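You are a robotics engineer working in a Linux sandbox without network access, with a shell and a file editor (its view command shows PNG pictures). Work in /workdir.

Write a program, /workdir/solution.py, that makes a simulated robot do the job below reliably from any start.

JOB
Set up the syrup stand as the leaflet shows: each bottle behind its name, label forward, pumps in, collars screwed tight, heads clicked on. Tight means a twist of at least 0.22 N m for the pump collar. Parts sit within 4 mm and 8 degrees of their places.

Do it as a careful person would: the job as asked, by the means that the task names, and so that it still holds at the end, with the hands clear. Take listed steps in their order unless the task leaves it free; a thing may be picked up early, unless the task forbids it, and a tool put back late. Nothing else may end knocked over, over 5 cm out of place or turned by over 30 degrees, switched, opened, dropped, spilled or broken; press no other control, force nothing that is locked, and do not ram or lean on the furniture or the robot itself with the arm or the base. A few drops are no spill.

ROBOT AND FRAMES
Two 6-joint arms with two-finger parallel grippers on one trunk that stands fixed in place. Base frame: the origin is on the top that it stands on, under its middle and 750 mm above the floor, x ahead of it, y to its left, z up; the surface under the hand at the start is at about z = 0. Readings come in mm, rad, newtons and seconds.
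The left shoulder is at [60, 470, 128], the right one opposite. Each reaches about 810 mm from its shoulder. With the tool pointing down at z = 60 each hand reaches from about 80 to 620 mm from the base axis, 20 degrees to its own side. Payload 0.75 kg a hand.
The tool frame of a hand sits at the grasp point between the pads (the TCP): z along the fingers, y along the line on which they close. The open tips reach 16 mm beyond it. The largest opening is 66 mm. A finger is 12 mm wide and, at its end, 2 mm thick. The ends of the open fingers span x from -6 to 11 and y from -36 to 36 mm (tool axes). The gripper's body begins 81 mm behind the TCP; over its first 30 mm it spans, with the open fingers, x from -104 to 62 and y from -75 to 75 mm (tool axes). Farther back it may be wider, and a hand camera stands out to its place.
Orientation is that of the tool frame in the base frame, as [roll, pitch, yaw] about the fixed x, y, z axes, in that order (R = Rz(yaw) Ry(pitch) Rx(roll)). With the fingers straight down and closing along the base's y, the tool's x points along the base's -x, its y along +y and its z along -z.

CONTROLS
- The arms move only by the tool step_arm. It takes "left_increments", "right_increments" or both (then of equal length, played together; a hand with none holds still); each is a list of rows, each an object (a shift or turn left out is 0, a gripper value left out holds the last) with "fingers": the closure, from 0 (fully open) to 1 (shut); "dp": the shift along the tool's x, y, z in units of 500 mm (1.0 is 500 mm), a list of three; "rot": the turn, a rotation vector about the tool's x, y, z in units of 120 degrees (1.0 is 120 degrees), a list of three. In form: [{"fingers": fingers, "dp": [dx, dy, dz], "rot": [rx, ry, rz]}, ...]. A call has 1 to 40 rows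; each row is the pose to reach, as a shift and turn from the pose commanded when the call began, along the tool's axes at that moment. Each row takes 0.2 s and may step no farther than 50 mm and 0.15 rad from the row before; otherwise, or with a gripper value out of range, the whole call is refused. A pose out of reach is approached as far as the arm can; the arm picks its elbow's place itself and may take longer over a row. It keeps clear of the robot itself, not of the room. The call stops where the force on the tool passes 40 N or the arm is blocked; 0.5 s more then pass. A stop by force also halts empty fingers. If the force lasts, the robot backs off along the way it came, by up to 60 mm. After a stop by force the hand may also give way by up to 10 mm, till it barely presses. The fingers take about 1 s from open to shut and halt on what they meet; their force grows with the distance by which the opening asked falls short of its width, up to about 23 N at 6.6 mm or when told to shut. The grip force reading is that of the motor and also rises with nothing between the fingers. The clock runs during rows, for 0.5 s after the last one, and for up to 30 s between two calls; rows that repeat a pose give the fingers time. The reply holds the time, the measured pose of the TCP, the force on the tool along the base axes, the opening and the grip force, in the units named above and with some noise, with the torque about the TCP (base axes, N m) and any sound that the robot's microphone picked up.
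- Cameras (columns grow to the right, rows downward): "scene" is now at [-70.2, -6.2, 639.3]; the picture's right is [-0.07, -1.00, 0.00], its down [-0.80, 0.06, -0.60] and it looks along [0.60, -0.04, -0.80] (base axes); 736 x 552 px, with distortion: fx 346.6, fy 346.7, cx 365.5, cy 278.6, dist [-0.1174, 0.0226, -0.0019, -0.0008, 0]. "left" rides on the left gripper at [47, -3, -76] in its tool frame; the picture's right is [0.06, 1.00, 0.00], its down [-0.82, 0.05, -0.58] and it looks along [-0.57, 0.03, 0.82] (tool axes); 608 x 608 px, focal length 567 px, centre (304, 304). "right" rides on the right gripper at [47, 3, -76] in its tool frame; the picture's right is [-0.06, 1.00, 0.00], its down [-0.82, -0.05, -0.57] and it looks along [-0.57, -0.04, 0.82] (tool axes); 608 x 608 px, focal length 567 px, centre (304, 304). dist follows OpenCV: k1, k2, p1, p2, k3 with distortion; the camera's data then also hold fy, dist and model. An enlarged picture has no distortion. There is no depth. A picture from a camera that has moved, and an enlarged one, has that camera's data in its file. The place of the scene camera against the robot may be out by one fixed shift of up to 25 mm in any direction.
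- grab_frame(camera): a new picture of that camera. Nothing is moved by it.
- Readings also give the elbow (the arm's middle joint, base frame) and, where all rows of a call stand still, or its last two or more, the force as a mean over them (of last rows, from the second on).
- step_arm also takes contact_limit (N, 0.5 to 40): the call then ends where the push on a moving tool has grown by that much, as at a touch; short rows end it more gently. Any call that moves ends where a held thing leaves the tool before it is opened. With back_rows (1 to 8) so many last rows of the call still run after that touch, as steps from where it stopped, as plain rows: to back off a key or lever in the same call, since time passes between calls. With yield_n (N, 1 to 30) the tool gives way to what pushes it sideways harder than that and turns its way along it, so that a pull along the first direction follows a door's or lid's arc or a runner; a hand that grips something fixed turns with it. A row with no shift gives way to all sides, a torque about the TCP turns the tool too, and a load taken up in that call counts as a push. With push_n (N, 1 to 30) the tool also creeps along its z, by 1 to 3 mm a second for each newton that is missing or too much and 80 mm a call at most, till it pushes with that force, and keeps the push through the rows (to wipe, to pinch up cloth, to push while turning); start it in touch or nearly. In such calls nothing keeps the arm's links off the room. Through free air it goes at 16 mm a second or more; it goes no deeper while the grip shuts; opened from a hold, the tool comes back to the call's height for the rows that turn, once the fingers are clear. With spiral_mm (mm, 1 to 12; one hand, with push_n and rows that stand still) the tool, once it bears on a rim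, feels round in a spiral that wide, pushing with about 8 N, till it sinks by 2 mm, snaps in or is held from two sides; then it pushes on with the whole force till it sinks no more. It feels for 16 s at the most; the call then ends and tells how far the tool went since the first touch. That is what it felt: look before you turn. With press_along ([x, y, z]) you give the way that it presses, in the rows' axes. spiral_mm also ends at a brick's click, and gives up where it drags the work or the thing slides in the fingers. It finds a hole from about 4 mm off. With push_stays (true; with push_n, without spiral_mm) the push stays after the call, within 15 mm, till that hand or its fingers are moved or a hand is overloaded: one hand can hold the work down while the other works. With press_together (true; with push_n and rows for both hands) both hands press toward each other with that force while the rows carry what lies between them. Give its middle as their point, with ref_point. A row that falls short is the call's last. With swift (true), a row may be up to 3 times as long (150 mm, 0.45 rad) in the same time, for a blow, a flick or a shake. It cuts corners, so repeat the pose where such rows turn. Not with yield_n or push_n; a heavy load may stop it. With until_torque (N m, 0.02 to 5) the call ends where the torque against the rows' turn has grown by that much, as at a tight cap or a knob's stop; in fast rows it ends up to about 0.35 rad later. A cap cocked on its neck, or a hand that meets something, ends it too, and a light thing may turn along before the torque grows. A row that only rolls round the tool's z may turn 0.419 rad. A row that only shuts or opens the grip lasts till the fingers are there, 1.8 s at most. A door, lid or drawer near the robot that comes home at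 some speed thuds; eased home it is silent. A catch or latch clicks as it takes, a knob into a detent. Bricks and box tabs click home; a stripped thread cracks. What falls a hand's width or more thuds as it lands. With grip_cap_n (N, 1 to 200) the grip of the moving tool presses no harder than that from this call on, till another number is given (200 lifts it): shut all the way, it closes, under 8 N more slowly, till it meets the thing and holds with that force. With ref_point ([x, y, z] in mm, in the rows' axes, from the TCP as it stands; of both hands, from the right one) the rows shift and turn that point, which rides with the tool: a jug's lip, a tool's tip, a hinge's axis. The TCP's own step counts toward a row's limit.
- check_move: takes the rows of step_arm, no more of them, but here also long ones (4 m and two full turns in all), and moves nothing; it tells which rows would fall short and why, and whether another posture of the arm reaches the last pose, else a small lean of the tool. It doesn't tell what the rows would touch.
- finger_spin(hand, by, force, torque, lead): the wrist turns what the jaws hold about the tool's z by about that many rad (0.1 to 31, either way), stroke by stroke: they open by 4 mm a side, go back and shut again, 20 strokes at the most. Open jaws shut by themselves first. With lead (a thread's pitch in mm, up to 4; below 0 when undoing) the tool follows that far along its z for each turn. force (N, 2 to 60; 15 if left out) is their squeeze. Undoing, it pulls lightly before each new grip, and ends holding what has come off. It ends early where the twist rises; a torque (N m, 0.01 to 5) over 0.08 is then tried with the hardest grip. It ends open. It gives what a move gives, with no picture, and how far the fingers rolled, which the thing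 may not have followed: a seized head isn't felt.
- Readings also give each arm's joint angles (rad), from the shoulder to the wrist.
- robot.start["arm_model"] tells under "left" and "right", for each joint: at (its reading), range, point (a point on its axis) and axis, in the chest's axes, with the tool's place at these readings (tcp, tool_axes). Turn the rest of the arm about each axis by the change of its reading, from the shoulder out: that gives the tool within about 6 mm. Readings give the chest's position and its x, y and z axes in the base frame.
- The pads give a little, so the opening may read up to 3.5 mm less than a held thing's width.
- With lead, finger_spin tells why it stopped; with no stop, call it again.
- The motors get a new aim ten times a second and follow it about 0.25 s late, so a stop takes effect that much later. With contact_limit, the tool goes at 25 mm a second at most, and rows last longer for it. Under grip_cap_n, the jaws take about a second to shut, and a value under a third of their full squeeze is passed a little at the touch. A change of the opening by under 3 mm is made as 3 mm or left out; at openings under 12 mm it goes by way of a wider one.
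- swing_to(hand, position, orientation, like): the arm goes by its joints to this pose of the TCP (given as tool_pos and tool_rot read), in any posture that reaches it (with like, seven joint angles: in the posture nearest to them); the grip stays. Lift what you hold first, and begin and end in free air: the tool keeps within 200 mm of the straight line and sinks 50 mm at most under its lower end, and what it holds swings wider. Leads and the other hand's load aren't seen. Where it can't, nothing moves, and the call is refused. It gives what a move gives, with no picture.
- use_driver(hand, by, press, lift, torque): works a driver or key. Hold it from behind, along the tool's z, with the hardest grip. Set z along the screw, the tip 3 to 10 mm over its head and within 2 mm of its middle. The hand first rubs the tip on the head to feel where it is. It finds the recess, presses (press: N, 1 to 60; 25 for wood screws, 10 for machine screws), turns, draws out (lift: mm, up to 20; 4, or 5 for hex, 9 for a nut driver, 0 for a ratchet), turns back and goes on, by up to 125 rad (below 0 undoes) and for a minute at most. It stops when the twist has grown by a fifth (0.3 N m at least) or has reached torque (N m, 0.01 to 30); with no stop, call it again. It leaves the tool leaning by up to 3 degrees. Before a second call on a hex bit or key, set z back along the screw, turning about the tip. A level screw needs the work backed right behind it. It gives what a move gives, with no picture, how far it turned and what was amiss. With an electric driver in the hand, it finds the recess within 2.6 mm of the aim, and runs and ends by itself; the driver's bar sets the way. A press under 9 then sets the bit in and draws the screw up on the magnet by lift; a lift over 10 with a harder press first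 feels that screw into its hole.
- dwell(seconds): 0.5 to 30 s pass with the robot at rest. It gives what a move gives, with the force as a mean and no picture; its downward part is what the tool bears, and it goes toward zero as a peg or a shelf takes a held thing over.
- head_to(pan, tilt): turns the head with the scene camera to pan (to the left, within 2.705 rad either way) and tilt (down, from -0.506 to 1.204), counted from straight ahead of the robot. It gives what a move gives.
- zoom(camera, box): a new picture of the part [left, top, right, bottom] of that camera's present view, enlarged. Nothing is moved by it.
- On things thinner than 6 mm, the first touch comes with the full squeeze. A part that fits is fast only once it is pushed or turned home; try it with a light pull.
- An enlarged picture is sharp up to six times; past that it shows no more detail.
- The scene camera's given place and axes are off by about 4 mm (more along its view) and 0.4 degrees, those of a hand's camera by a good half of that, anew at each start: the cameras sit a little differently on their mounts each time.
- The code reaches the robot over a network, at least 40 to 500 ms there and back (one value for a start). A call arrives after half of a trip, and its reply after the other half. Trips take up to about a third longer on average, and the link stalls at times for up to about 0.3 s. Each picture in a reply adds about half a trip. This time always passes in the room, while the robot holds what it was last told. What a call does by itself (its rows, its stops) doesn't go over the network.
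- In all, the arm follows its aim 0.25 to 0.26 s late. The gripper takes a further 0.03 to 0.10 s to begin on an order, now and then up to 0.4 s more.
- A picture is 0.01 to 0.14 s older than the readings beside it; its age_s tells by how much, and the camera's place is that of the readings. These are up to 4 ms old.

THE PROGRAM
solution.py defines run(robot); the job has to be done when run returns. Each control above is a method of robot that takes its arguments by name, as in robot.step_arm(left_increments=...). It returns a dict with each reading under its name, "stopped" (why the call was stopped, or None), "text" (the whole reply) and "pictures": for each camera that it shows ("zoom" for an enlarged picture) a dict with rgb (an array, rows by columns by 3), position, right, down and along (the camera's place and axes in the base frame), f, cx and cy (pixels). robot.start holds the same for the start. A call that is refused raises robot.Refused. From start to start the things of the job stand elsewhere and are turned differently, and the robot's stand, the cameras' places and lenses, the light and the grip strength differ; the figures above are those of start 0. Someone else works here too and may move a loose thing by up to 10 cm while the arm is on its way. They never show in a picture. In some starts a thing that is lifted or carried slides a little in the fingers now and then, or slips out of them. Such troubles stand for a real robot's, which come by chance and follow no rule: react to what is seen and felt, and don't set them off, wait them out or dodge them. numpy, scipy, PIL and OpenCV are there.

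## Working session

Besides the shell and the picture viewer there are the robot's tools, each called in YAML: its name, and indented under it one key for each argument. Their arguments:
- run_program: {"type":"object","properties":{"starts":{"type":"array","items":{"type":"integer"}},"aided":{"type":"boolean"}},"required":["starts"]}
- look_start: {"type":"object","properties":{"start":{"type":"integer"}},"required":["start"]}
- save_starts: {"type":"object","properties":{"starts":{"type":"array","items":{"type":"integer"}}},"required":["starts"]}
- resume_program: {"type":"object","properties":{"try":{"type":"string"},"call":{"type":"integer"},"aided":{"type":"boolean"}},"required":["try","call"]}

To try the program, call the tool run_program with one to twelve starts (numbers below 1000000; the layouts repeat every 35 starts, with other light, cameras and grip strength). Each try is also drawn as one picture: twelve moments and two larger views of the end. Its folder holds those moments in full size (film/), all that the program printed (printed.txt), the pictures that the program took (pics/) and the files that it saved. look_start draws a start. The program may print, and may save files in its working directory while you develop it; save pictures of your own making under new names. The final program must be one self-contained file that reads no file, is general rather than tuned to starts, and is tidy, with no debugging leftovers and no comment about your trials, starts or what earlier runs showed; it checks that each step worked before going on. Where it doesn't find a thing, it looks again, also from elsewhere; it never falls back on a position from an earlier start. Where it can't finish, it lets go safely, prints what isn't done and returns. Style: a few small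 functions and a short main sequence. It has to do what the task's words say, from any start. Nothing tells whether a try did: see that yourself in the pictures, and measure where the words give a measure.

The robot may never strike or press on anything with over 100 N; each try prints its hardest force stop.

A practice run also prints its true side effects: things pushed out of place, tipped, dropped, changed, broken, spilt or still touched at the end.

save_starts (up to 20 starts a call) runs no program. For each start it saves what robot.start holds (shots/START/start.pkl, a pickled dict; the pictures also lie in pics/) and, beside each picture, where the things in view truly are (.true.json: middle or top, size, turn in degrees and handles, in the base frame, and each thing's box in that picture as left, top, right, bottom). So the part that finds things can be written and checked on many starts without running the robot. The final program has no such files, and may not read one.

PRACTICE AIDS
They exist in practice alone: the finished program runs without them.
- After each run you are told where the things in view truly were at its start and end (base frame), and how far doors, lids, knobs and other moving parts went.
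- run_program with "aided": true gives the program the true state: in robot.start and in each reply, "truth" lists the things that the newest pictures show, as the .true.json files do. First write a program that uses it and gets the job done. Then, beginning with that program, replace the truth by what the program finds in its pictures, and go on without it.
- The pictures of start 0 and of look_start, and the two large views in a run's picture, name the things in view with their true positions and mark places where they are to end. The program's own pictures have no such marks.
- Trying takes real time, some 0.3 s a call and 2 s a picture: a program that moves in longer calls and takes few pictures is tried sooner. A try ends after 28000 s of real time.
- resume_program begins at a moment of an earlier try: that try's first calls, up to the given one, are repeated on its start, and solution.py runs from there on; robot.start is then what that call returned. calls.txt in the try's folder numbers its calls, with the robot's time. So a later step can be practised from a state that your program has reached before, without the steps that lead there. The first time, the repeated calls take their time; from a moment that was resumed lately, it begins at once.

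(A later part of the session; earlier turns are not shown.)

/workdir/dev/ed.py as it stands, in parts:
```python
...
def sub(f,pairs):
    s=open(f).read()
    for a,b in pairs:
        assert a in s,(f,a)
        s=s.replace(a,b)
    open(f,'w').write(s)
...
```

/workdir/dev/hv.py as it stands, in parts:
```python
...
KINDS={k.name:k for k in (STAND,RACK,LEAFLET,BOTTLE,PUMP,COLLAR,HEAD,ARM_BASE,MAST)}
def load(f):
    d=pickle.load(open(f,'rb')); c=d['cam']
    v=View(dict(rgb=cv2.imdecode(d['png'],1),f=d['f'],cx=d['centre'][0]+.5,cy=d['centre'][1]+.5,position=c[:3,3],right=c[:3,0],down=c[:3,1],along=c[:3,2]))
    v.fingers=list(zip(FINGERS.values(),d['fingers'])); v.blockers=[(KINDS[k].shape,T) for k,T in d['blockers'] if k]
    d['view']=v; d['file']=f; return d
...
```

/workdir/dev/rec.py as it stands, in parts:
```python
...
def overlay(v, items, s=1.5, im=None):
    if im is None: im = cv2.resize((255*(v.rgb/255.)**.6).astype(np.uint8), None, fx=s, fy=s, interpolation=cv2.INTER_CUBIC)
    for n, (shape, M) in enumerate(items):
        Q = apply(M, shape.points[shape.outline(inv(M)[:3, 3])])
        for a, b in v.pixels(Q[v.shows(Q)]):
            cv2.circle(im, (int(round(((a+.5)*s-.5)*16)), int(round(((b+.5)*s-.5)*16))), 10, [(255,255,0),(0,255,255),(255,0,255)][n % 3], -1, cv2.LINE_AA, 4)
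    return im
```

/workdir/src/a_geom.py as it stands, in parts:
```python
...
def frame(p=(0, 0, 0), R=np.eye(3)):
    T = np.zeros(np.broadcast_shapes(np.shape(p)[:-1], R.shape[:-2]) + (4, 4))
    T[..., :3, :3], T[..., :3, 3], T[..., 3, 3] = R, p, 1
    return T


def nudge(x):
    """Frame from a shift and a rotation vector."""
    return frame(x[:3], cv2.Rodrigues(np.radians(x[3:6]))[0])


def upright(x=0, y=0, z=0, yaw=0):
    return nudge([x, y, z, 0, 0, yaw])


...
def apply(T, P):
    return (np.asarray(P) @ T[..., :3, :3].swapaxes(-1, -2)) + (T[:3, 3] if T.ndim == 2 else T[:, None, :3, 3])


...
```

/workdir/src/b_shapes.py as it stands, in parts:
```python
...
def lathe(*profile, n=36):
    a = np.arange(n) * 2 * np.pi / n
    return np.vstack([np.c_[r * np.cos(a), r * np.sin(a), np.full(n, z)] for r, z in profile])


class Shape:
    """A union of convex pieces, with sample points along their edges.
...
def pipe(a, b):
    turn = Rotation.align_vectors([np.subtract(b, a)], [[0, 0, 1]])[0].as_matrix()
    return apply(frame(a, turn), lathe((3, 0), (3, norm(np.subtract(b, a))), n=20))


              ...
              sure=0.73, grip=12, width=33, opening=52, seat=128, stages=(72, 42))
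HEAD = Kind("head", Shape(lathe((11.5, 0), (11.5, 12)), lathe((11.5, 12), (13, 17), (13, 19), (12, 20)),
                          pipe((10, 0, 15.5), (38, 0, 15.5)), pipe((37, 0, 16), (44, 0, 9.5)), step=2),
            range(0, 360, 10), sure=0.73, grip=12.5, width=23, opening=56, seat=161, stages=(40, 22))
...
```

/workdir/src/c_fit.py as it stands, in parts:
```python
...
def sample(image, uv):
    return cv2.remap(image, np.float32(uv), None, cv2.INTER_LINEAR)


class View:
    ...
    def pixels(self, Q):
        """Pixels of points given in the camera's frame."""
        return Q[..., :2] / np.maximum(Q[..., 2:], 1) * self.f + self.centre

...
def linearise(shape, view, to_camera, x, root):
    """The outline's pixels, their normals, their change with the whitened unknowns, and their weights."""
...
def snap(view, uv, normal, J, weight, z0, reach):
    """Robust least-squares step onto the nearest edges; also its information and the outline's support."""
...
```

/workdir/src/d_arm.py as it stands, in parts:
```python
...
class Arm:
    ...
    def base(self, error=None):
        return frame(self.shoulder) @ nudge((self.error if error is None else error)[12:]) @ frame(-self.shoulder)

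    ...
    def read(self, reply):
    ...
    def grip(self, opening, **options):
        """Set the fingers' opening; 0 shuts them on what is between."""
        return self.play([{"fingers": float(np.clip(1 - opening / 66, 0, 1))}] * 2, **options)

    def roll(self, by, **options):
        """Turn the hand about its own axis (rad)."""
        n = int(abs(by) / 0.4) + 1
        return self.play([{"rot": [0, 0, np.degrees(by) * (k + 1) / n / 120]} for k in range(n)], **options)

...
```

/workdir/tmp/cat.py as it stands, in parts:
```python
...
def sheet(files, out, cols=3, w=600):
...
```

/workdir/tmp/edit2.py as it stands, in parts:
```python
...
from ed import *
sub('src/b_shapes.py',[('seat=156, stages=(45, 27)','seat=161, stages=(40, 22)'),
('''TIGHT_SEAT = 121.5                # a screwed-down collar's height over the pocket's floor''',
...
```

```bash
cd /workdir && for f in build.sh dev/rec.py dev/trace.py dev/resume.py dev/hv.py dev/ed.py dev/data.py dev/plan_test.py; do echo "=== $f"; cat $f; done; ls runs | tail -30; ls runs/026_start0 | head -20; ls shots | head -50; df -h . | tail -1
```

```text
=== build.sh
#!/bin/bash
cd /workdir
if [ "$1" = final ]; then cat src/*.py > solution.py; else cat src/*.py dev/rec.py dev/trace.py > solution.py; fi
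python3 -m py_compile solution.py && wc -l solution.py
=== dev/rec.py


import pickle, time, re
np.set_printoptions(suppress=True, linewidth=200, precision=2)
LOG = open('log.txt', 'w', buffering=1)
CALLS = open('moves.txt', 'w', buffering=1)
def log(*a):
    print(*[np.round(x, 2) if isinstance(x, (float, np.floating)) else x for x in a], file=LOG)
class Rec:
    """dev: records all calls"""
    def __init__(s, robot):
        s.robot, s.start, s.Refused = robot, robot.start, robot.Refused
        s.last = None; s.n = 0; s.clock = 0; s.truth = robot.start.get('truth')
    def __getattr__(s, name):
        def call(**kw):
            s.n += 1
            r = getattr(s.robot, name)(**kw)
            s.last = r; s.clock = r.get('clock', s.clock)
            if r.get('truth'): s.truth = r['truth']
            if 'left_tool_pos' in r:
                for h in ('left','right'):
                    if h+'_increments' in kw: print(s.n,name,h,len(kw[h+'_increments']),r[h+'_tool_pos'],r[h+'_ft_force'],r[h+'_moment'],r[h+'_opening'],r[h+'_gripper_force'],r['stopped'] or '',file=CALLS)
            extra = [l for l in r['text'].split('\n') if l and not l.startswith(('left_', 'right_', 'chest', 'head pan', 'clock', 'left joints', 'right joints', 'stops so far', 'taken', 'truth')) and 'of its own' not in l]
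            if extra and name != 'check_move': log('      [%d %s t=%.0f]' % (s.n, name, s.clock), ' | '.join(extra).replace('the force on the tool changed by as much as was asked','CONTACT').split('; the commanded')[0][:160], 'SNAP' if 'snap' in r['text'] else '', re.findall('heard.*', r['text']) or '')
            return r
        return call
def overlay(v, items, s=1.5, im=None):
    if im is None: im = cv2.resize((255*(v.rgb/255.)**.6).astype(np.uint8), None, fx=s, fy=s, interpolation=cv2.INTER_CUBIC)
    for n, (shape, M) in enumerate(items):
        Q = apply(M, shape.points[shape.outline(inv(M)[:3, 3])])
        for a, b in v.pixels(Q[v.shows(Q)]):
            cv2.circle(im, (int(round(((a+.5)*s-.5)*16)), int(round(((b+.5)*s-.5)*16))), 10, [(255,255,0),(0,255,255),(255,0,255)][n % 3], -1, cv2.LINE_AA, 4)
    return im
=== dev/trace.py


import traceback
_ROBOT=[None]; _N=[0]; SAVE=True; DATA=True; _KINDS=[STAND,RACK,LEAFLET,BOTTLE,PUMP,COLLAR,HEAD,ARM_BASE,MAST]
def _p(T): return '(%.1f %.1f %.1f yaw %.0f lean %.1f)'%(*T[:3,3],yaw_of(T),lean_of(T))
def _t(T): return '(%.1f %.1f %.1f yaw %.0f tilt %.0f)'%(*T[:3,3],yaw_of(T@DOWN),lean_of(T@DOWN))
def _at(): return '#%d t%.0f'%(_ROBOT[0].n,_ROBOT[0].clock)
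def _wrap(owner,name,after=None,before=None):
    f=owner[name] if isinstance(owner,dict) else getattr(owner,name)
    def g(*a,**k):
        st=before(*a,**k) if before else None
        r=f(*a,**k)
        if after: after(r,st,*a,**k)
        return r
    if isinstance(owner,dict): owner[name]=g
    else: setattr(owner,name,g)
def _loc(r,st,cell,view,thing,sig,**k):
    if sys._getframe(2).f_code.co_name in ('find','<genexpr>'): return
    D=inv(thing.pose)@r[0]; tag=''
    if hasattr(view,'q'):
        _N[0]+=1; tag='o%03d_%s'%(_N[0],thing.kind.name)
        if DATA: pickle.dump(dict(png=cv2.imencode('.png',view.rgb)[1],f=view.f,centre=view.centre,cam=view.pose,fingers=[T for _,T in view.fingers],blockers=[(next((k.name for k in _KINDS if k.shape is s),None),T) for s,T in view.blockers],prior=thing.pose,pose=r[0],sig=sig,who=sys._getframe(2).f_code.co_name),open(tag+'.pkl','wb'))
        if SAVE: cv2.imwrite(tag+'.jpg',overlay(view,[(thing.kind.shape,inv(view.pose)@r[0])],1)[:,:,::-1],[1,80])
    log('   ',_at(),'locate',tag or 'scene '+thing.kind.name,_p(r[0]),'moved',(r[0]-thing.pose)[:3,3].round(1),np.degrees(rotvec(D)).round(1),'sup %.2f'%r[1])
_wrap(Eyes,'locate',_loc)
_wrap(Eyes,'find',lambda r,st,c,kind,*a:log(_at(),'FOUND',kind.name,[(_p(t.pose),round(float(t.quality),2),round(t.hue)) for t in r]))
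_wrap(Eyes,'read_faces',lambda r,st,c,v,b:log('   faces',{k:round(float(x),2) for k,x in b.faces.items()}))
_wrap(Eyes,'find_furniture',lambda r,st,c:log('slots',[round(s.hue) for s in c.slots],'stand',_p(c.stand.pose),'sunk',c.sunk))
_wrap(Cell,'travel',lambda r,st,c,arm,T:log('  ',_at(),'travel',arm.name,_t(T)))
_wrap(Cell,'halfway',lambda r,st,c,t,g:log('   halfway',r[0],r[1] is not None and _p(r[1])))
_wrap(Cell,'calibrate',lambda r,st,c,arm:log('CAL',arm.name,arm.error))
_G=globals()
_wrap(_G,'fit',lambda r,st,shape,view,f,x0,*a,**k:len(x0)==18 and log('    cal sup %.2f'%r[2],r[0][:6],r[0][12:15]))
_wrap(_G,'pick',lambda arm,st,c,t,g:log('  ',_at(),'PICKED',t.kind.name,arm.name,'open',arm.opening,'grip pt',apply(arm.held,[0,0,t.kind.grip]).round(1)),lambda c,t,g:log('  ',_at(),'PICK',t.kind.name,_p(t.pose),'cost %.0f'%c.plan(t,t.pose,g)[0]))
_B=[]
_wrap(Arm,'play',lambda r,st,arm,*a,**k:_B.append((arm.tool()[:3,3],arm.bears)))
_wrap(Arm,'creep',lambda r,st,arm,T,*a:log('    ',_at(),'creep',len(_B),'SNAP' if r else '','off',(arm.tool()-T)[:3,3].round(1),'z/F',' '.join('%.1f/%.0f'%(p[2]-T[2,3],b) for p,b in _B[-9:]),'lat',' '.join('%.1f'%norm((p-T[:3,3])[:2]) for p,b in _B[-5:])),lambda *a:_B.clear())
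_wrap(Arm,'settle',lambda r,st,arm,T,*a:log('    ',_at(),'settle',_ROBOT[0].n-st,(arm.tool()-T)[:3,3].round(1)),lambda *a:_ROBOT[0].n)
_wrap(Arm,'roll',lambda r,st,arm,by,**k:log('    ',_at(),'roll %.2f/%.2f twist %.2f z %.1f'%(arm.q[5]-st,by,arm.twist,arm.tool()[2,3])),lambda arm,*a,**k:arm.q[5])
def _state(c):
    ix=c.things.index
    return dict(arms=[(a.shoulder,a.error,a.spread,a.way,a.mount,a.friction) for a in c.arms],things=[(t.kind.name,t.pose,t.quality,t.hue,t.faces) for t in c.things],
        slots=[(s.y,s.hue,[ix(t) for t in s.parts],s.done) for s in c.slots],sunk=c.sunk,stand=ix(c.stand),scene=(c.scene.f,c.scene.centre,c.scene.pose,c.scene.rgb.shape))
def _step(k):
    def before(c,slot):
        log('==',_at(),k,slot.y); pickle.dump(_state(c),open('state%04d.pkl'%_ROBOT[0].n,'wb'))
    _wrap(STEPS,k,None,before)
for _k in STEPS: _step(_k)
_wrap(_G,'recover',None,lambda c:log('!! recover',_at(),sys.exc_info()[1]))
import sys
_run=run
def run(robot):
    _ROBOT[0]=Rec(robot)
    try: _run(_ROBOT[0])
    except Exception as e:
        log(traceback.format_exc()); print('CRASH',repr(e)[:200])
    log('END',_at())
=== dev/resume.py
"""usage: resume.py runs/xxx call  -> builds solution.py that goes on from that call"""
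import sys,base64,glob
s=''.join(open(f).read() for f in sorted(glob.glob('src/*.py'))+['dev/rec.py','dev/trace.py'])
b=base64.b64encode(open('%s/state%04d.pkl'%(sys.argv[1],int(sys.argv[2])),'rb').read()).decode()
s+='''
import base64,types
def _run(robot):
    S=pickle.loads(base64.b64decode(%r)); robot.n=%d
    c=Cell.__new__(Cell); c.robot=robot; c.arms=[]; r=robot.dwell(seconds=0.5)
    for name,v in zip(('left','right'),S['arms']):
        a=Arm.__new__(Arm); a.robot,a.name=robot,name; a.shoulder,a.error,a.spread,a.way,a.mount,a.friction=v; a.load=a.held=a.origin=None; a.read(r); c.arms.append(a)
    K={k.name:k for k in _KINDS}; c.things=[Thing(K[t[0]],*t[1:]) for t in S['things']]
    c.slots=[Slot(y,h,[c.things[i] for i in p],d) for y,h,p,d in S['slots']]; c.sunk=S['sunk']; c.stand=c.things[S['stand']]
    v=View.__new__(View); v.f,v.centre,v.pose,sh=S['scene']; v.rgb=np.zeros(sh,np.uint8); c.scene=v
    _go(c)
def _go(c):
    work(c); c.park()
'''%(b,int(sys.argv[2]))
if len(sys.argv)>3: s+=open(sys.argv[3]).read()
open('solution.py','w').write(s)
=== dev/hv.py
import glob,pickle,sys,time
for f in ('a_geom','b_shapes','c_fit'): exec(open(f'src/{f}.py').read())
exec(open('dev/rec.py').read().replace("open('log.txt', 'w', buffering=1)","sys.stdout").replace("open('moves.txt', 'w', buffering=1)","None"))
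KINDS={k.name:k for k in (STAND,RACK,LEAFLET,BOTTLE,PUMP,COLLAR,HEAD,ARM_BASE,MAST)}
def load(f):
    d=pickle.load(open(f,'rb')); c=d['cam']
    v=View(dict(rgb=cv2.imdecode(d['png'],1),f=d['f'],cx=d['centre'][0]+.5,cy=d['centre'][1]+.5,position=c[:3,3],right=c[:3,0],down=c[:3,1],along=c[:3,2]))
    v.fingers=list(zip(FINGERS.values(),d['fingers'])); v.blockers=[(KINDS[k].shape,T) for k,T in d['blockers'] if k]
    d['view']=v; d['file']=f; return d
def loc(d,shape,kind,prior,sig,**o):
    grip=upright(z=kind.grip); view=d['view']
    if len(kind.yaws)==1: sig=(*sig[:5],0.01)
    moved=lambda x: prior@grip@nudge(x)@inv(grip)
    x,_,s=fit(shape,view,lambda x:inv(view.pose)@moved(x),np.zeros(6),spread_of(sig),**o)
    return moved(x),s
=== dev/ed.py
import re
def sub(f,pairs):
    s=open(f).read()
    for a,b in pairs:
        assert a in s,(f,a)
        s=s.replace(a,b)
    open(f,'w').write(s)
def between(f,a,b,new):
    s=open(f).read(); i=s.index(a); j=s.index(b,i) if b else len(s); open(f,'w').write(s[:i]+new+s[j:])
=== dev/data.py
import json,glob,pickle,sys,time
sys.path.insert(0,'dev')
from tools import loadpic
for f in ('a_geom','b_shapes','c_fit'): exec(open(f'src/{f}.py').read())
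exec(open('dev/rec.py').read().replace("open('log.txt', 'w', buffering=1)","sys.stdout").replace("open('moves.txt', 'w', buffering=1)","None"))
def pose_of(t):
    n=t['name']; c=np.array(t['centre'],float); yaw=wrap(t['yaw']-90)
    if 'head' in n: c[:2]-=16.5*np.array([np.cos(np.radians(yaw)),np.sin(np.radians(yaw))])
    return c[0],c[1],(124 if n=='dip pump' else 0),yaw
def truth(s):
    out={}
    for t in json.load(open(f'shots/{s%35}/pics/000_scene.true.json'))['things']+json.load(open(f'shots/{s%35}/pics/000_right.true.json'))['things']+json.load(open(f'shots/{s%35}/pics/000_left.true.json'))['things']:
        k={'dip pump':'pump','pump collar':'collar','pump head':'head'}.get(t['name'],'bottle' if t['name'].endswith(' syrup') else None)
        if k and pose_of(t) not in out.setdefault(k,[]): out[k].append(pose_of(t))
    y=np.mean([p[1] for p in out['pump']]); out['rack']=[(383,y,0,0)]; out['stand']=[(263,y+230,0,0)]
    return out
STARTS=(4,5,7,9,10,12,15,20,23,25,28,30)
def views(s):
    d=pickle.load(open(f'runs/019_start{s}/out.pkl','rb')); return {k:View(d[k]) for k in ('all','L','R')}
def peaks(rows,gap,n):
    out=[]
    while len(rows) and len(out)<n:
        b=rows[rows[:,0].argmax()]; out.append(b); rows=rows[norm(rows[:,1:3]-b[1:3],axis=1)>gap]
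    return out
def spots(x0,x1,y0,y1,step): return np.mgrid[x0:x1:step,y0:y1:step,0:1].reshape(3,-1).T.astype(float)
=== dev/plan_test.py
import sys,glob
exec(open('dev/data.py').read().replace("('a_geom','b_shapes','c_fit')","('a_geom','b_shapes','c_fit','d_arm','e_cell','f_job')"))
LEAF=pickle.load(open('tmp/leaf.pkl','rb'))
class Mock:
    def __init__(s,n): s.start=pickle.load(open(f'shots/{n}/start.pkl','rb'))
def make(n):
    c=Cell(Mock(n)); tr=truth(n)
    c.stand=Thing(STAND,upright(*tr['stand'][0])); c.things=[c.stand,Thing(RACK,upright(*tr['rack'][0])),Thing(LEAFLET,LEAF.get(n%35,upright(548,0)))]
    for k in (BOTTLE,PUMP,COLLAR,HEAD): c.things+=[Thing(k,upright(*q)) for q in tr[k.name]]
    c.slots=[Slot(y,0) for y in (-85,0,85)]; return c
def go(c,arm,T):
    try: path=c.route(arm,T); cost=c.cost(arm,path,arm.opening,loaded=bool(arm.load)).sum(); r='%.0f/%d'%(cost,len(path))
    except Trouble: r='NOWAY'
    arm.q=arm.joints(T); return r
def pick(c,t,goal):
    cost,arm,G,H=c.plan(t,t.pose,goal); k=t.kind
    if cost>BLOCKED: raise Trouble('reach')
    arm.opening=k.opening
    a=go(c,arm,t.pose@G@upright(z=-HOVER)); arm.q=arm.joints(raised(t.pose@G,k.stages[0])); arm.load,arm.held,arm.opening=t,inv(H),k.width
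    gap=22-(80*c.site_cost(arm,k,t.pose,G[None])[0])**(1/3)
    OUT.append('%s%.0f t%.0f g%.0f%s %s'%(arm.name[0].upper(),cost,lean_of(G@DOWN),gap,'' if np.allclose(G,H) else ' skew',a)); return arm
def place(c,arm,goal,base=None):
    t=arm.load; k=t.kind; G=inv(arm.held)
    if len(k.yaws)==1:
        turns=np.array([upright(yaw=y) for y in YAWS]); goal=goal@turns[np.argmin(c.site_cost(arm,k,goal,turns@G))]
    b=go(c,arm,raised(goal,k.stages[0])@G); t.pose=goal; arm.load=None; arm.q=arm.joints(goal@G@upright(z=-HOVER))
    OUT.append(b+(' |' if base else ' @%s %.0f,%.0f;'%(k.name,*goal[:2,3])))
def sight(*a): pass
for n in map(int,sys.argv[1:]):
    c=make(n); t0=time.time(); print('layout',n,'stand',c.stand.pose[1,3])
    for k in (BOTTLE,PUMP,COLLAR,HEAD):
        OUT=[]
        for i,slot in (list(enumerate(c.slots)) if k is BOTTLE else list(enumerate(c.slots))[::-1]):
            try:
                if k is BOTTLE: make_room(c,slot)
                put_on(c,c.loose(k)[-1] if k is BOTTLE else easiest(c,k,slot),slot)
            except Trouble as e: OUT.append('FAIL %s |'%e)
        print('  ',k.name,' '.join(OUT),'%.0fs'%(time.time()-t0))
017_start37
018_start37
019_start10
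019_start12
019_start15
019_start20
019_start23
019_start25
019_start28
019_start30
019_start4
019_start5
019_start7
019_start9
020_start1
020_start3
021_start1
021_start3
022_start1
022_start22
022_start3
023_start22
023_start3
024_start22
024_start3
025_start3
026_start0
026_start10
026_start22
026_start38
calls.txt
film
film.png
log.txt
moves.txt
o001_bottle.jpg
o001_bottle.pkl
o002_bottle.jpg
o002_bottle.pkl
o003_stand.jpg
o003_stand.pkl
o004_stand.jpg
o004_stand.pkl
o005_bottle.jpg
o005_bottle.pkl
o006_bottle.jpg
o006_bottle.pkl
o007_bottle.jpg
o007_bottle.pkl
o008_bottle.jpg
0
1
10
11
12
13
14
15
16
17
18
19
2
20
21
22
23
24
25
26
27
28
29
3
30
31
32
33
34
4
5
6
7
8
9
/dev/vda        252G  3.2G   78G   4% /
```

View /workdir/start0/pics/000_scene.png

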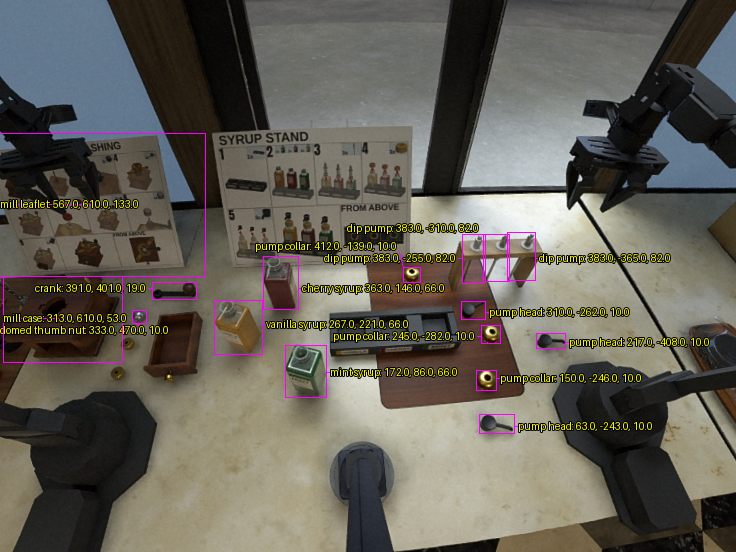

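```bash
cd /workdir && ls runs/026_start38/*head*.jpg | wc -l; grep -n "head" runs/026_start38/log.txt | head -90 | cut -c1-190
```

```text
15
8:#7 t4 FOUND head [('(139.2 -304.8 -0.3 yaw -73 lean 0.0)', 0.84, 0), ('(223.8 -290.9 -0.0 yaw -71 lean 0.0)', 0.84, 0), ('(287.7 -366.0 0.1 yaw -22 lean 0.0)', 0.83, 0)]
309:== #572 t933 head on 85
310:   #572 t933 PICK head (223.8 -290.9 -0.0 yaw -71 lean 0.0) cost 40
312:    #575 t941 locate o084_head (224.5 -291.1 0.1 yaw -68 lean 0.0) moved [ 0.7 -0.2  0.2] [-0.   0.   2.8] sup 0.74
314:    #580 t947 locate o085_head (224.6 -290.9 0.1 yaw -67 lean 0.0) moved [ 0.1  0.1 -0. ] [-0.  -0.   0.8] sup 0.70
316:   #583 t950 PICKED head right open 23.5 grip pt [ 1.2 -0.2  9.7]
321:    #599 t973 locate o088_head (257.1 45.3 174.5 yaw 179 lean 1.6) moved [0.1 0.4 3.5] [-1.3  0.8 -0.8] sup 0.69
322:== #599 t973 head on 0
323:   #599 t973 PICK head (139.2 -304.8 -0.3 yaw -73 lean 0.0) cost 16
325:    #602 t982 locate o089_head (139.4 -304.1 -0.2 yaw -73 lean 0.0) moved [0.2 0.7 0.1] [-0.   0.   0.4] sup 0.79
327:    #607 t988 locate o090_head (139.7 -304.1 0.1 yaw -73 lean 0.0) moved [0.2 0.  0.3] [ 0.  -0.  -0.3] sup 0.77
329:   #610 t992 PICKED head right open 22.4 grip pt [ 0.2 -0.2  6.8]
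334:    #626 t1014 locate o093_head (257.0 -40.0 173.3 yaw -180 lean 0.6) moved [-0.5  0.2  2.1] [-0.2  0.6  0.3] sup 0.85
335:== #626 t1014 head on -85
336:   #626 t1014 PICK head (287.7 -366.0 0.1 yaw -22 lean 0.0) cost 8
338:    #630 t1026 locate o094_head (288.5 -365.9 -0.3 yaw -24 lean 0.0) moved [ 0.8  0.1 -0.4] [-0.  0. -2.] sup 0.91
340:    #635 t1032 locate o095_head (288.6 -365.8 0.1 yaw -24 lean 0.0) moved [0.  0.1 0.5] [-0.  -0.   0.1] sup 0.65
342:   #638 t1035 PICKED head right open 22.4 grip pt [ 0.3 -0.2  7.8]
347:    #655 t1061 locate o098_head (258.2 -125.4 171.0 yaw -180 lean 0.3) moved [-0.1 -0.2 -0.1] [-0.2 -0.2  0.1] sup 0.98
348:== #655 t1061 head clicked 85
350:    #659 t1072 locate o099_head (256.6 44.6 173.6 yaw 177 lean 0.0) moved [-0.5 -0.6  2.6] [-0.   0.  -2.5] sup 0.74
353:    #673 t1090 locate o100_head (256.4 45.0 166.8 yaw 175 lean 0.0) moved [-0.2  0.4 -6.9] [-0.   0.  -1.4] sup 0.69
354:== #673 t1090 head clicked 0
356:    #677 t1101 locate o101_head (256.4 -40.1 173.5 yaw -178 lean 0.0) moved [-0.6 -0.2  2.5] [-0.   0.   1.1] sup 0.81
359:    #691 t1119 locate o102_head (256.2 -40.0 166.1 yaw -178 lean 0.0) moved [-0.2  0.1 -7.3] [-0.   0.   0.2] sup 0.66
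360:== #691 t1119 head clicked -85
362:    #694 t1123 locate o103_head (257.9 -125.5 171.4 yaw -179 lean 0.0) moved [-0.2 -0.1  0.4] [-0.   0.   0.7] sup 0.80
365:    #708 t1140 locate o104_head (256.9 -125.0 166.8 yaw -176 lean 0.0) moved [-1.1  0.5 -4.6] [0.  0.  2.7] sup 0.63
```

```bash
cd /workdir && cat tmp/cat.py; cat tmp/findtest.py; python3 - <<'E'
import json
d=json.load(open('shots/0/pics/000_scene.true.json'))
for t in d['things']: print(t)
E
```

```text
import sys, cv2, numpy as np
def sheet(files, out, cols=3, w=600):
    ims=[]
    for f in files:
        im=cv2.imread(f) if isinstance(f,str) else f
        s=w/max(im.shape[:2])
        im=cv2.resize(im,None,fx=s,fy=s,interpolation=cv2.INTER_AREA if s<1 else cv2.INTER_CUBIC)
        if isinstance(f,str): cv2.putText(im,f.split('/')[-1],(4,16),0,0.5,(0,255,255),1)
        ims.append(im)
    H=max(i.shape[0] for i in ims); W=max(i.shape[1] for i in ims)
    rows=(len(ims)+cols-1)//cols
    m=np.zeros((rows*H,cols*W,3),np.uint8)
    for k,im in enumerate(ims):
        r,c=divmod(k,cols); m[r*H:r*H+im.shape[0],c*W:c*W+im.shape[1]]=im
    cv2.imwrite(out,m)
if __name__=='__main__':
    sheet(sys.argv[4:],sys.argv[1],int(sys.argv[2]),int(sys.argv[3]))
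exec(open('dev/data.py').read())
for f in ('d_arm','e_cell'): exec(open(f'src/{f}.py').read())
for s in STARTS:
    V=views(s); tr=truth(s); e=Eyes.__new__(Eyes); e.arms=[]; e.things=[]; e.slots=[]
    e.find(STAND,[V['all']],1); r=e.find(BOTTLE,[V['L'],V['R']],6)
    off=e.things[0].pose[:3,3]-tr['stand'][0][:3]
    print(s,[(round(float(t.quality),2),np.round(min(norm(t.pose[:2,3]-off[:2]-p[:2]) for p in tr['bottle']),1).item()) for t in r],flush=True)
{'name': 'vanilla syrup', 'centre': [267.0, 221.0, 66.0], 'size': [50.0, 50.0, 132.0], 'yaw': -110.0, 'tilt': 0, 'foot_top_z': [0.0, 132.0], 'box': [214, 300, 262, 354]}
{'name': 'dip pump', 'centre': [383.0, -255.0, 82.0], 'size': [26.0, 26.0, 152.0], 'yaw': -90.0, 'tilt': 0, 'foot_top_z': [6.0, 158.0], 'box': [462, 234, 483, 283]}
{'name': 'cherry syrup', 'centre': [363.0, 146.0, 66.0], 'size': [50.0, 50.0, 132.0], 'yaw': -3.0, 'tilt': 0, 'foot_top_z': [0.0, 132.0], 'box': [263, 256, 298, 309]}
{'name': 'dip pump', 'centre': [383.0, -310.0, 82.0], 'size': [26.0, 26.0, 152.0], 'yaw': -90.0, 'tilt': 0, 'foot_top_z': [6.0, 158.0], 'box': [485, 234, 509, 281]}
{'name': 'mint syrup', 'centre': [172.0, 86.0, 66.0], 'size': [50.0, 50.0, 132.0], 'yaw': -109.0, 'tilt': 0, 'foot_top_z': [0.0, 132.0], 'box': [285, 345, 326, 397]}
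{'name': 'dip pump', 'centre': [383.0, -365.0, 82.0], 'size': [26.0, 26.0, 152.0], 'yaw': -90.0, 'tilt': 0, 'foot_top_z': [6.0, 158.0], 'box': [507, 232, 535, 280]}
{'name': 'pump collar', 'centre': [150.0, -246.0, 10.0], 'size': [34.0, 34.0, 19.0], 'yaw': -127.0, 'tilt': 0, 'foot_top_z': [0.0, 19.0], 'box': [476, 370, 496, 390]}
{'name': 'pump head', 'centre': [63.0, -243.0, 10.0], 'size': [26.0, 59.0, 20.0], 'yaw': -19.0, 'tilt': 0, 'foot_top_z': [0.0, 20.0], 'box': [479, 414, 514, 433]}
{'name': 'pump collar', 'centre': [245.0, -282.0, 10.0], 'size': [34.0, 34.0, 19.0], 'yaw': -80.0, 'tilt': 0, 'foot_top_z': [0.0, 19.0], 'box': [481, 325, 500, 343]}
{'name': 'pump head', 'centre': [310.0, -262.0, 10.0], 'size': [26.0, 59.0, 20.0], 'yaw': 27.0, 'tilt': 0, 'foot_top_z': [0.0, 20.0], 'box': [461, 301, 485, 319]}
{'name': 'pump collar', 'centre': [412.0, -139.0, 10.0], 'size': [34.0, 34.0, 19.0], 'yaw': -57.0, 'tilt': 0, 'foot_top_z': [0.0, 19.0], 'box': [403, 267, 420, 282]}
{'name': 'pump head', 'centre': [217.0, -408.0, 10.0], 'size': [26.0, 59.0, 20.0], 'yaw': -7.0, 'tilt': 0, 'foot_top_z': [0.0, 20.0], 'box': [536, 333, 565, 348]}
{'name': 'crank', 'centre': [391.0, 401.0, 19.0], 'size': [108.0, 26.0, 38.0], 'yaw': -93.0, 'tilt': 0, 'foot_top_z': [0.0, 38.0], 'box': [152, 282, 196, 299]}
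{'name': 'domed thumb nut', 'centre': [333.0, 470.0, 10.0], 'size': [25.0, 25.0, 20.0], 'yaw': -90.0, 'tilt': 0, 'foot_top_z': [0.0, 20.0], 'box': [132, 310, 146, 323]}
{'name': 'mill case', 'centre': [313.0, 610.0, 53.0], 'size': [148.0, 148.0, 105.0], 'yaw': -90.0, 'tilt': 0, 'foot_top_z': [0.0, 105.0], 'box': [3, 276, 122, 362]}
{'name': 'mill leaflet', 'centre': [567.0, 610.0, 133.0], 'size': [420.0, 193.0, 265.0], 'yaw': -90.0, 'tilt': 0, 'foot_top_z': [0.0, 265.0], 'box': [-22, 133, 205, 276]}
```

```bash
cd /workdir && cat > tmp/crop.py <<'E'
exec(open('dev/hv.py').read())
sys.path.insert(0,'tmp'); from cat import sheet
def crop(d,shape,pose,s=3,pad=25,dots=True):
    v=d['view']; M=inv(v.pose)@pose
    uv=v.pixels(apply(M,shape.sparse)); lo=(uv.min(0)-pad).clip(0).astype(int); hi=(uv.max(0)+pad).clip(0,607).astype(int)
    im=overlay(v,[(shape,M)] if dots else [],s)
    im=im[lo[1]*s:hi[1]*s,lo[0]*s:hi[0]*s,::-1].copy()
    cv2.putText(im,d['file'].split('/')[-2][4:]+d['file'].split('/')[-1][:4],(4,16),0,0.6,(0,255,255),1)
    return im
if __name__=='__main__':
    ims=[]
    for f in sys.argv[3:]:
        d=load(f); k=KINDS[f.split('_')[-1][:-4]]
        ims.append(crop(d,k.shape,d['pose']))
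    sheet(ims,sys.argv[1],int(sys.argv[2]),500)
E
python3 tmp/crop.py tmp/a.png 3 runs/026_start38/o0{84,85,94,95,98,99}_head.pkl
```

```text
(no output)
```

View /workdir/tmp/a.png

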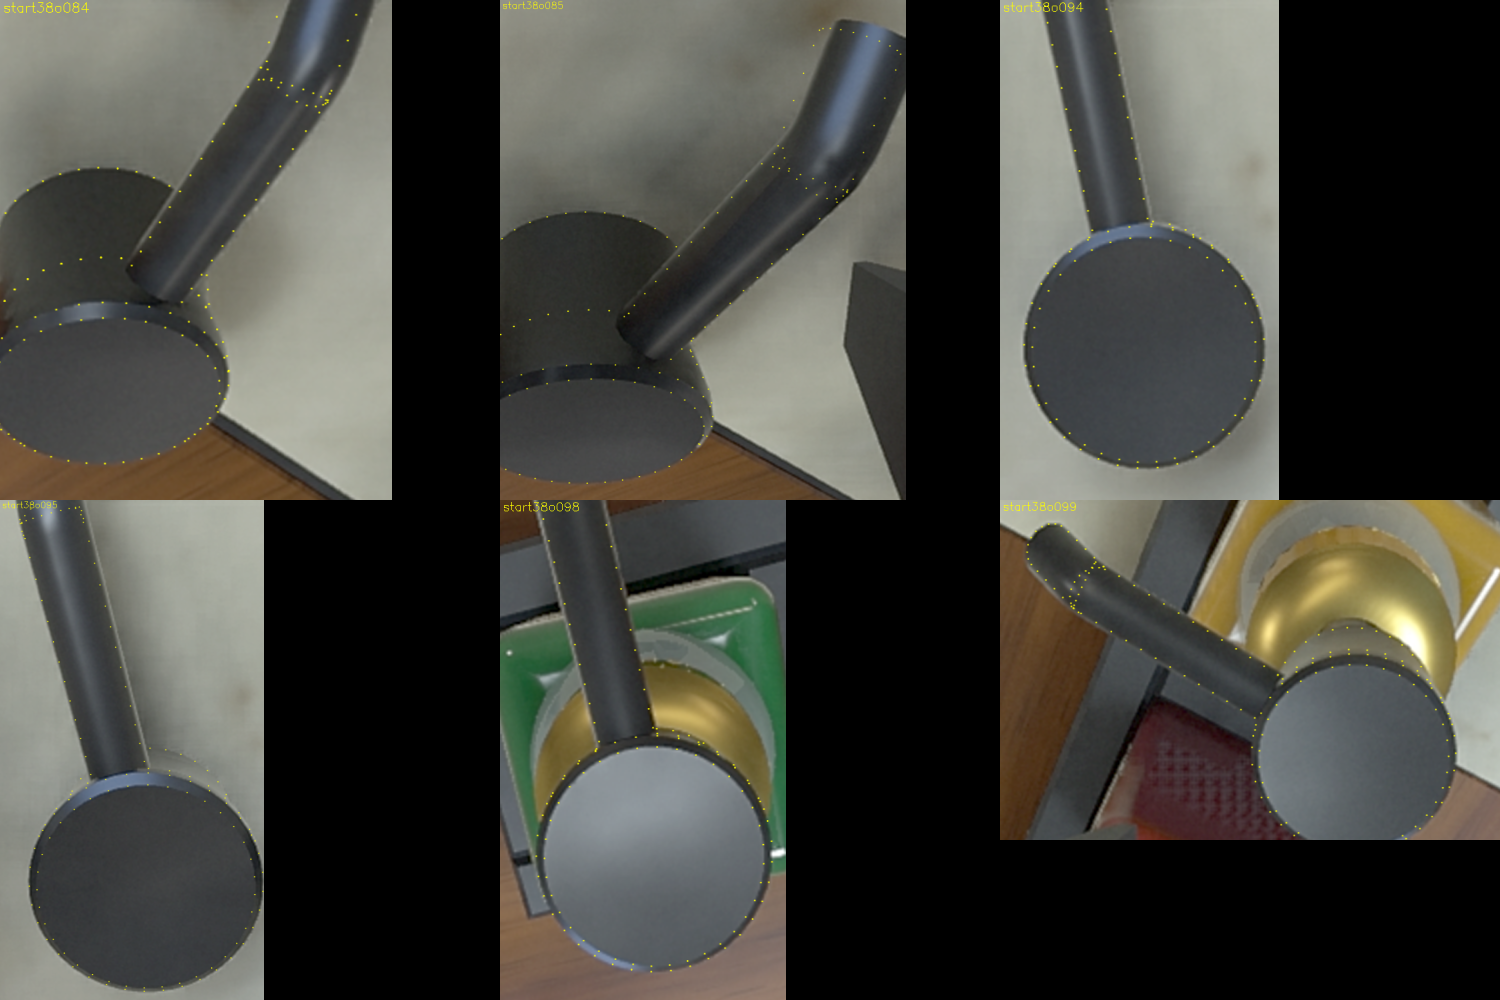

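```bash
cd /workdir && cat > tmp/tunehead.py <<'E'
exec(open('dev/hv.py').read())
import random
files=sorted(glob.glob('runs/026_*/o*_head.pkl'))
D=[load(f) for f in files]
def tube(a,b,r):
    turn = Rotation.align_vectors([np.subtract(b, a)], [[0, 0, 1]])[0].as_matrix()
    return apply(frame(a, turn), lathe((r, 0), (r, norm(np.subtract(b, a))), n=20))
def make(p):
    return Shape(lathe((p['r0'],0),(p['r0'],p['h0'])), lathe((p['r0'],p['h0']),(13,p['h1']),(13,p['h2']),(p['r3'],20)),
      tube((10,0,p['z0']),(p['x1']+.5,0,p['z1']),p['r']), tube((p['x1']-.5,0,p['z1']+.3),(p['x2'],0,p['z2']),p['rt']),step=2)
def score(d,shape):
    v=d['view']; grip=upright(z=12.5); P0=d['pose']; moved=lambda x:P0@grip@nudge(x)@inv(grip)
    tc=lambda x:inv(v.pose)@moved(x)
    root=np.diag([1.5,1.5,1.5,1,1,2.]); z=np.zeros(6)
    for reach in (6,3):
        o=linearise(shape,v,tc,root@z,root)
        if o[3].sum()<10: return 0
        st,info,s=snap(v,*o,z,reach); z=z+st
    uv,normal,J,w=o; uv=uv+J@st
    s=np.linspace(-8,8,33); at=uv[:,None]+s[:,None]*normal[:,None]
    g=np.square(sample(v.gx,at)*normal[:,None,:1]+sample(v.gy,at)*normal[:,None,1:]).mean(2)
    strength=((g>np.roll(g,1,1))&(g>=np.roll(g,-1,1))&(abs(s)<8))*g/(g+0.015**2)
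    return np.average((strength/(1+(s/2)**2)).max(1),weights=w)
p=dict(r0=11.5,h0=12,h1=17,h2=19,r3=12,z0=15.5,x1=37.5,z1=15.5,r=3,x2=44,z2=9.5,rt=3)
sh=make(p); base=np.array([score(d,sh) for d in D]); D=[d for d,b in zip(D,base) if b>0.55][:44]; print(len(D),base.mean())
def tot(p):
    sh=make(p); return np.mean([score(d,sh) for d in D])
best=tot(p)
for step in (0.8,0.5,0.25):
    for k in p:
        for sg in (1,-1):
            ok=False
            while True:
                q=dict(p); q[k]+=sg*step*(0.4 if k[0]=='r' else 1); t=tot(q)
                if t>best+2e-4: p,best,ok=q,t,True
                else: break
            if ok: break
    print(step,round(best,4),{k:round(v,2) for k,v in p.items()},flush=True)
E
timeout 570 python3 tmp/tunehead.py
```

```text
44 0.7684311587177406
0.8 0.802 {'r0': 11.5, 'h0': 12, 'h1': 18.6, 'h2': 19, 'r3': 12, 'z0': 14.7, 'x1': 38.3, 'z1': 15.5, 'r': 3, 'x2': 44, 'z2': 8.7, 'rt': 3}
0.5 0.803 {'r0': 11.5, 'h0': 11.5, 'h1': 18.6, 'h2': 19, 'r3': 12, 'z0': 14.7, 'x1': 38.8, 'z1': 15.5, 'r': 3, 'x2': 44, 'z2': 8.7, 'rt': 3}
0.25 0.8137 {'r0': 11.4, 'h0': 11.5, 'h1': 18.85, 'h2': 18.75, 'r3': 12.1, 'z0': 14.7, 'x1': 38.8, 'z1': 15.5, 'r': 3.1, 'x2': 44, 'z2': 8.7, 'rt': 3}
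```

```bash
cd /workdir && python3 - <<'E'
import sys; sys.path.insert(0,'dev')
from ed import *
sub('src/b_shapes.py',[("lathe((3, 0), (3, norm(np.subtract(b, a))), n=20)","lathe((3.1, 0), (3.1, norm(np.subtract(b, a))), n=20)"),
("""lathe((11.5, 0), (11.5, 12)), lathe((11.5, 12), (13, 17), (13, 19), (12, 20)),
                          pipe((10, 0, 15.5), (38, 0, 15.5)), pipe((37, 0, 16), (44, 0, 9.5)), step=2),""",
"""lathe((11.4, 0), (11.4, 11.5)), lathe((11.4, 11.5), (13, 18.8), (12.1, 20)),
                          pipe((10, 0, 14.7), (39.3, 0, 15.5)), pipe((38.3, 0, 15.8), (44, 0, 8.7)), step=2),""")])
E
sed -n 1,110p runs/026_start10/log.txt | cut -c1-170 | grep -v "cal sup"
```

```text
#5 t7 FOUND stand [('(275.1 -90.6 -0.8 yaw 0 lean 0.0)', 0.87, 0)]
    #6 t7 locate scene stand (276.8 -91.0 -3.2 yaw 0 lean 0.0) moved [ 1.7 -0.3 -2.5] [-0. -0.  0.] sup 0.92
#6 t7 FOUND leaflet [('(569.4 -0.8 -0.8 yaw -4 lean 0.0)', 0.82, 0)]
#6 t7 FOUND rack [('(399.1 -320.6 -0.4 yaw 0 lean 0.0)', 0.81, 0)]
slots [115, 4, 38] stand (276.8 -91.0 0.0 yaw 0 lean 0.0) sunk -3.25
#8 t7 FOUND bottle [('(152.5 12.8 -0.2 yaw 14 lean 0.0)', 0.82, 122), ('(399.7 81.9 -0.3 yaw 38 lean 0.0)', 0.82, 358), ('(333.8 164.7 -0.1 yaw 26 lean 0.0)', 0.76, 39)]
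#8 t7 FOUND collar [('(93.4 -201.2 0.2 yaw -0 lean 0.0)', 0.91, 0), ('(366.4 -148.8 0.2 yaw -0 lean 0.0)', 0.87, 0), ('(162.4 -255.8 0.3 yaw 0 lean 0.0)', 0.82, 0)]
#8 t7 FOUND head [('(196.1 -338.4 -0.3 yaw -107 lean 0.0)', 0.83, 0), ('(282.4 -269.4 -0.2 yaw -70 lean 0.0)', 0.81, 0)]
   #9 t56 travel left (217.6 79.2 215.0 yaw -69 tilt 0)
   #11 t60 travel left (153.9 -18.1 215.0 yaw -34 tilt 0)
   #13 t63 travel left (110.5 143.1 215.0 yaw -49 tilt 15)
   #15 t69 travel left (435.8 348.5 215.0 yaw -114 tilt 30)
   #17 t74 travel left (278.5 51.9 215.0 yaw -94 tilt 0)
   #19 t82 travel left (299.3 -30.1 215.0 yaw 166 tilt 30)
CAL left [  0.75  -0.07  -0.4   -0.42   0.34  -1.97   0.12   1.31  -2.29  -0.05   0.16   0.01   7.01 -11.44   0.78  -0.04   0.22   0.03]
   #23 t97 travel right (197.7 -250.8 215.0 yaw 60 tilt 0)
   #25 t103 travel right (134.7 -69.6 215.0 yaw -5 tilt 0)
   #27 t107 travel right (85.4 -297.7 215.0 yaw 40 tilt 15)
   #29 t113 travel right (373.4 -552.5 215.0 yaw 105 tilt 30)
   #31 t118 travel right (262.2 -167.0 215.0 yaw 85 tilt 15)
   #33 t125 travel right (417.1 -184.7 215.0 yaw 170 tilt 0)
CAL right [  0.72   0.02  -0.17  -0.34   0.42  -0.98   1.09   1.55   1.31   0.01   0.03  -0.04  17.93 -12.11  -1.71   0.12  -0.02   0.03]
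#37 t133 FOUND head [('(239.2 -205.7 1.0 yaw 80 lean 0.0)', 0.73, 0)]
== #37 t133 bottle in -85
   faces {180: 1.0}
   #38 t133 PICK bottle (152.5 12.8 -0.2 yaw -166 lean 0.0) cost 8
   #40 t160 travel right (149.9 3.8 173.6 yaw 74 tilt 10)
    #41 t160 locate o001_bottle (152.0 10.9 -0.6 yaw -164 lean 0.0) moved [-0.6 -1.9 -0.4] [-0.   0.   1.9] sup 0.70
     #45 t166 creep 3  off [ 0.1 -0.3  1.2] z/F 14.4/4 7.5/3 1.2/3 lat 2.6 2.2 0.3
    #46 t166 locate o002_bottle (151.8 10.8 -1.1 yaw -164 lean 0.0) moved [-0.1 -0.1 -0.5] [-0.  -0.   0.3] sup 0.68
     #46 t166 settle 0 [ 0.2 -0.2  1.7]
   #49 t170 PICKED bottle right open 26.8 grip pt [-0.9 -0.5  9.5]
   #50 t174 travel right (275.9 -177.9 185.3 yaw 61 tilt 9)
    #51 t174 locate o003_stand (276.4 -91.1 0.1 yaw 0 lean 0.0) moved [-0.4 -0.1  0.1] [ 0.  0. -0.] sup 0.91
    #54 t178 locate o004_stand (276.4 -91.2 0.1 yaw 0 lean 0.0) moved [-0.5 -0.2  0.1] [ 0. -0. -0.] sup 0.90
     #61 t188 creep 7  off [0.8 0.7 2.8] z/F 36.3/-2 29.8/-1 22.2/-1 14.4/-1 7.0/-2 2.8/10 2.8/-4 lat 1.4 0.5 0.7 1.2 1.1
    #65 t192 locate o005_bottle (276.4 -176.7 9.1 yaw -178 lean 0.5) moved [-0.7 -0.6 -1. ] [ 0.2 -0.4  1.4] sup 0.78
    #69 t197 locate scene bottle (276.4 -174.3 10.0 yaw -178 lean 0.0) moved [ 0.   2.4 -0. ] [ 0.  -0.  -0.2] sup 0.69
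   faces {0: 1.0, 270: 0.0}
== #69 t197 bottle in 0
   faces {90: 0.0, 180: 1.0}
   #70 t197 PICK bottle (399.7 81.9 -0.3 yaw -142 lean 0.0) cost 24
   #72 t208 travel left (377.7 98.5 168.4 yaw -37 tilt 30)
    #73 t208 locate o006_bottle (400.8 82.8 0.3 yaw -141 lean 0.0) moved [1.2 0.9 0.6] [ 0. -0.  1.] sup 0.61
     #77 t214 creep 3  off [ 0.1  0.7 -0.6] z/F 15.9/3 7.3/-0 -0.6/-1 lat 8.1 4.7 0.7
    #78 t214 locate o007_bottle (400.4 83.6 0.6 yaw -140 lean 0.0) moved [-0.5  0.8  0.3] [0.  0.  1.4] sup 0.64
     #81 t219 settle 3 [-0.3 -0.2  0.2]
   #84 t222 PICKED bottle left open 25.9 grip pt [-0.1 -0.4 12.1]
   #85 t226 travel left (275.6 -84.9 186.5 yaw -76 tilt 30)
    #86 t226 locate o008_stand (277.6 -91.6 0.3 yaw 1 lean 0.0) moved [ 0.8 -0.6  0.3] [-0.   0.   0.1] sup 0.83
    #89 t229 locate o009_stand (277.5 -91.6 0.3 yaw 1 lean 0.0) moved [ 0.6 -0.7  0.3] [-0.   0.   0.1] sup 0.92
     #96 t239 creep 7  off [-0.9 -2.   6. ] z/F 38.6/-1 31.4/-2 24.2/1 13.0/-1 6.7/0 6.0/8 6.0/-3 lat 0.9 1.2 0.7 2.5 2.2
    #100 t243 locate o010_bottle (277.0 -90.4 11.0 yaw 179 lean 0.5) moved [-0.4  1.3  0.7] [ 0.4 -0.3 -1.3] sup 0.63
    #104 t250 locate scene bottle (276.1 -89.4 9.8 yaw -179 lean 0.0) moved [-0.9  0.9 -0.2] [ 0. -0.  2.] sup 0.68
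   faces {0: 1.0}
== #104 t250 bottle in 85
   faces {180: 0.0}
   #106 t257 travel left (246.9 323.4 215.0 yaw -64 tilt 15)
    #107 t257 locate o011_bottle (335.8 164.1 -0.3 yaw 27 lean 0.0) moved [ 2.  -0.6 -0.2] [-0.  -0.   0.4] sup 0.84
   faces {180: 0.0, 90: 0.0}
   #109 t269 travel right (388.6 -157.1 215.0 yaw 102 tilt 30)
    #110 t269 locate o012_bottle (333.9 166.2 -0.8 yaw 27 lean 0.0) moved [-1.9  2.  -0.4] [0.  0.  0.6] sup 0.74
   faces {180: 0.0, 90: 0.0, 270: 1.0}
   #110 t269 PICK bottle (333.9 166.2 -0.8 yaw -63 lean 0.0) cost 8
   #113 t282 travel left (328.9 158.3 173.1 yaw 57 tilt 10)
    #114 t282 locate o013_bottle (334.1 165.8 0.7 yaw -63 lean 0.0) moved [ 0.2 -0.3  1.5] [-0.   0.  -0.2] sup 0.64
     #118 t288 creep 3  off [-1.  -0.5  0.2] z/F 18.3/4 9.2/3 0.2/4 lat 3.1 1.8 1.1
    #119 t288 locate o014_bottle (334.4 165.7 0.3 yaw -63 lean 0.0) moved [ 0.2 -0.1 -0.4] [-0. -0. -0.] sup 0.60
     #122 t292 settle 3 [ 0.3  0.7 -0.1]
   #125 t296 PICKED bottle left open 26.8 grip pt [ 3.7 -0.8 15. ]
   #126 t306 travel left (278.8 -9.8 190.8 yaw -57 tilt 4)
    #127 t306 locate o015_stand (276.2 -91.9 0.1 yaw 1 lean 0.0) moved [-0.6 -0.9  0.1] [0. 0. 0.] sup 0.60
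    #130 t309 locate o016_stand (276.6 -93.9 0.4 yaw 0 lean 0.0) moved [-0.2 -2.9  0.4] [ 0.   0.  -0.1] sup 0.66
     #136 t318 creep 6  off [-3.3 -3.6 24.3] z/F 29.5/-2 28.7/-3 28.5/3 28.3/5 23.8/20 24.3/9 lat 1.2 1.5 1.2 6.0 4.9
    #139 t320 locate o017_stand (276.5 -90.4 -0.0 yaw 0 lean 0.0) moved [-0.3  0.6 -0. ] [-0.   0.  -0.1] sup 0.75
     #142 t325 creep 3  off [ 1.6 -1.5 27.3] z/F 28.4/8 27.2/10 27.3/-2 lat 6.0 2.9 2.2
    #145 t327 locate o018_stand (276.5 -90.3 -0.0 yaw 0 lean 0.0) moved [-0.3  0.6 -0. ] [-0.   0.  -0.1] sup 0.78
     #149 t334 creep 4  off [ 0.6 -3.  22.4] z/F 29.1/7 27.7/13 22.5/24 22.4/12 lat 4.8 2.0 3.1 3.0
!! recover #150 t334 a bottle does not go home
   #151 t343 travel left (336.7 166.9 178.3 yaw 71 tilt 3)
     #162 t356 creep 7  off [-1.  -3.1  6.2] z/F 39.7/-4 31.7/-1 24.4/-1 14.8/-2 7.5/1 6.2/13 6.2/-6 lat 0.9 0.8 0.8 6.1 3.3
== #168 t366 bottle in 85
   faces {270: 0.0, 180: 0.0, 0: 1.0}
   #169 t366 PICK bottle (334.4 165.7 0.3 yaw -63 lean 0.0) cost 8
   #171 t374 travel left (329.3 157.9 174.2 yaw 57 tilt 10)
    #172 t374 locate o019_bottle (334.6 164.0 0.4 yaw -63 lean 0.0) moved [ 0.3 -1.7  0.1] [-0.   0.   0.4] sup 0.69
     #176 t380 creep 3  off [1.4 0.3 1.5] z/F 17.7/3 7.8/3 1.5/3 lat 2.6 1.0 1.4
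    #177 t380 locate o020_bottle (335.1 163.9 0.3 yaw -62 lean 0.0) moved [ 0.5 -0.1 -0.1] [-0.   0.   0.2] sup 0.56
     #178 t382 settle 1 [-0.1  0.2 -0.5]
   #181 t386 PICKED bottle left open 26.8 grip pt [-1.7 -0.5 10.7]
   #182 t392 travel left (274.9 -2.7 186.2 yaw -59 tilt 9)
    #183 t392 locate o021_stand (276.9 -91.0 0.2 yaw 0 lean 0.0) moved [ 0.1 -0.1  0.2] [-0.   0.  -0.1] sup 0.78
    #186 t395 locate o022_stand (276.7 -90.9 0.2 yaw 0 lean 0.0) moved [-0.1  0.1  0.2] [ 0.  0. -0.] sup 0.81
     #193 t405 creep 7  off [-0.  -1.2  4.7] z/F 37.5/-3 27.1/-2 22.7/-1 15.2/-2 7.4/-1 4.8/10 4.7/-5 lat 0.3 0.9 1.0 1.7 1.2
    #197 t409 locate o023_bottle (275.7 -5.6 10.4 yaw 179 lean 0.3) moved [-0.3  0.2  0.2] [-0.1 -0.3 -1.4] sup 0.72
    #201 t415 locate scene bottle (275.3 -6.2 10.2 yaw -180 lean 0.0) moved [-0.4 -0.6  0.2] [-0. -0.  1.] sup 0.64
   faces {0: 1.0}
== #201 t415 pump in 85
```

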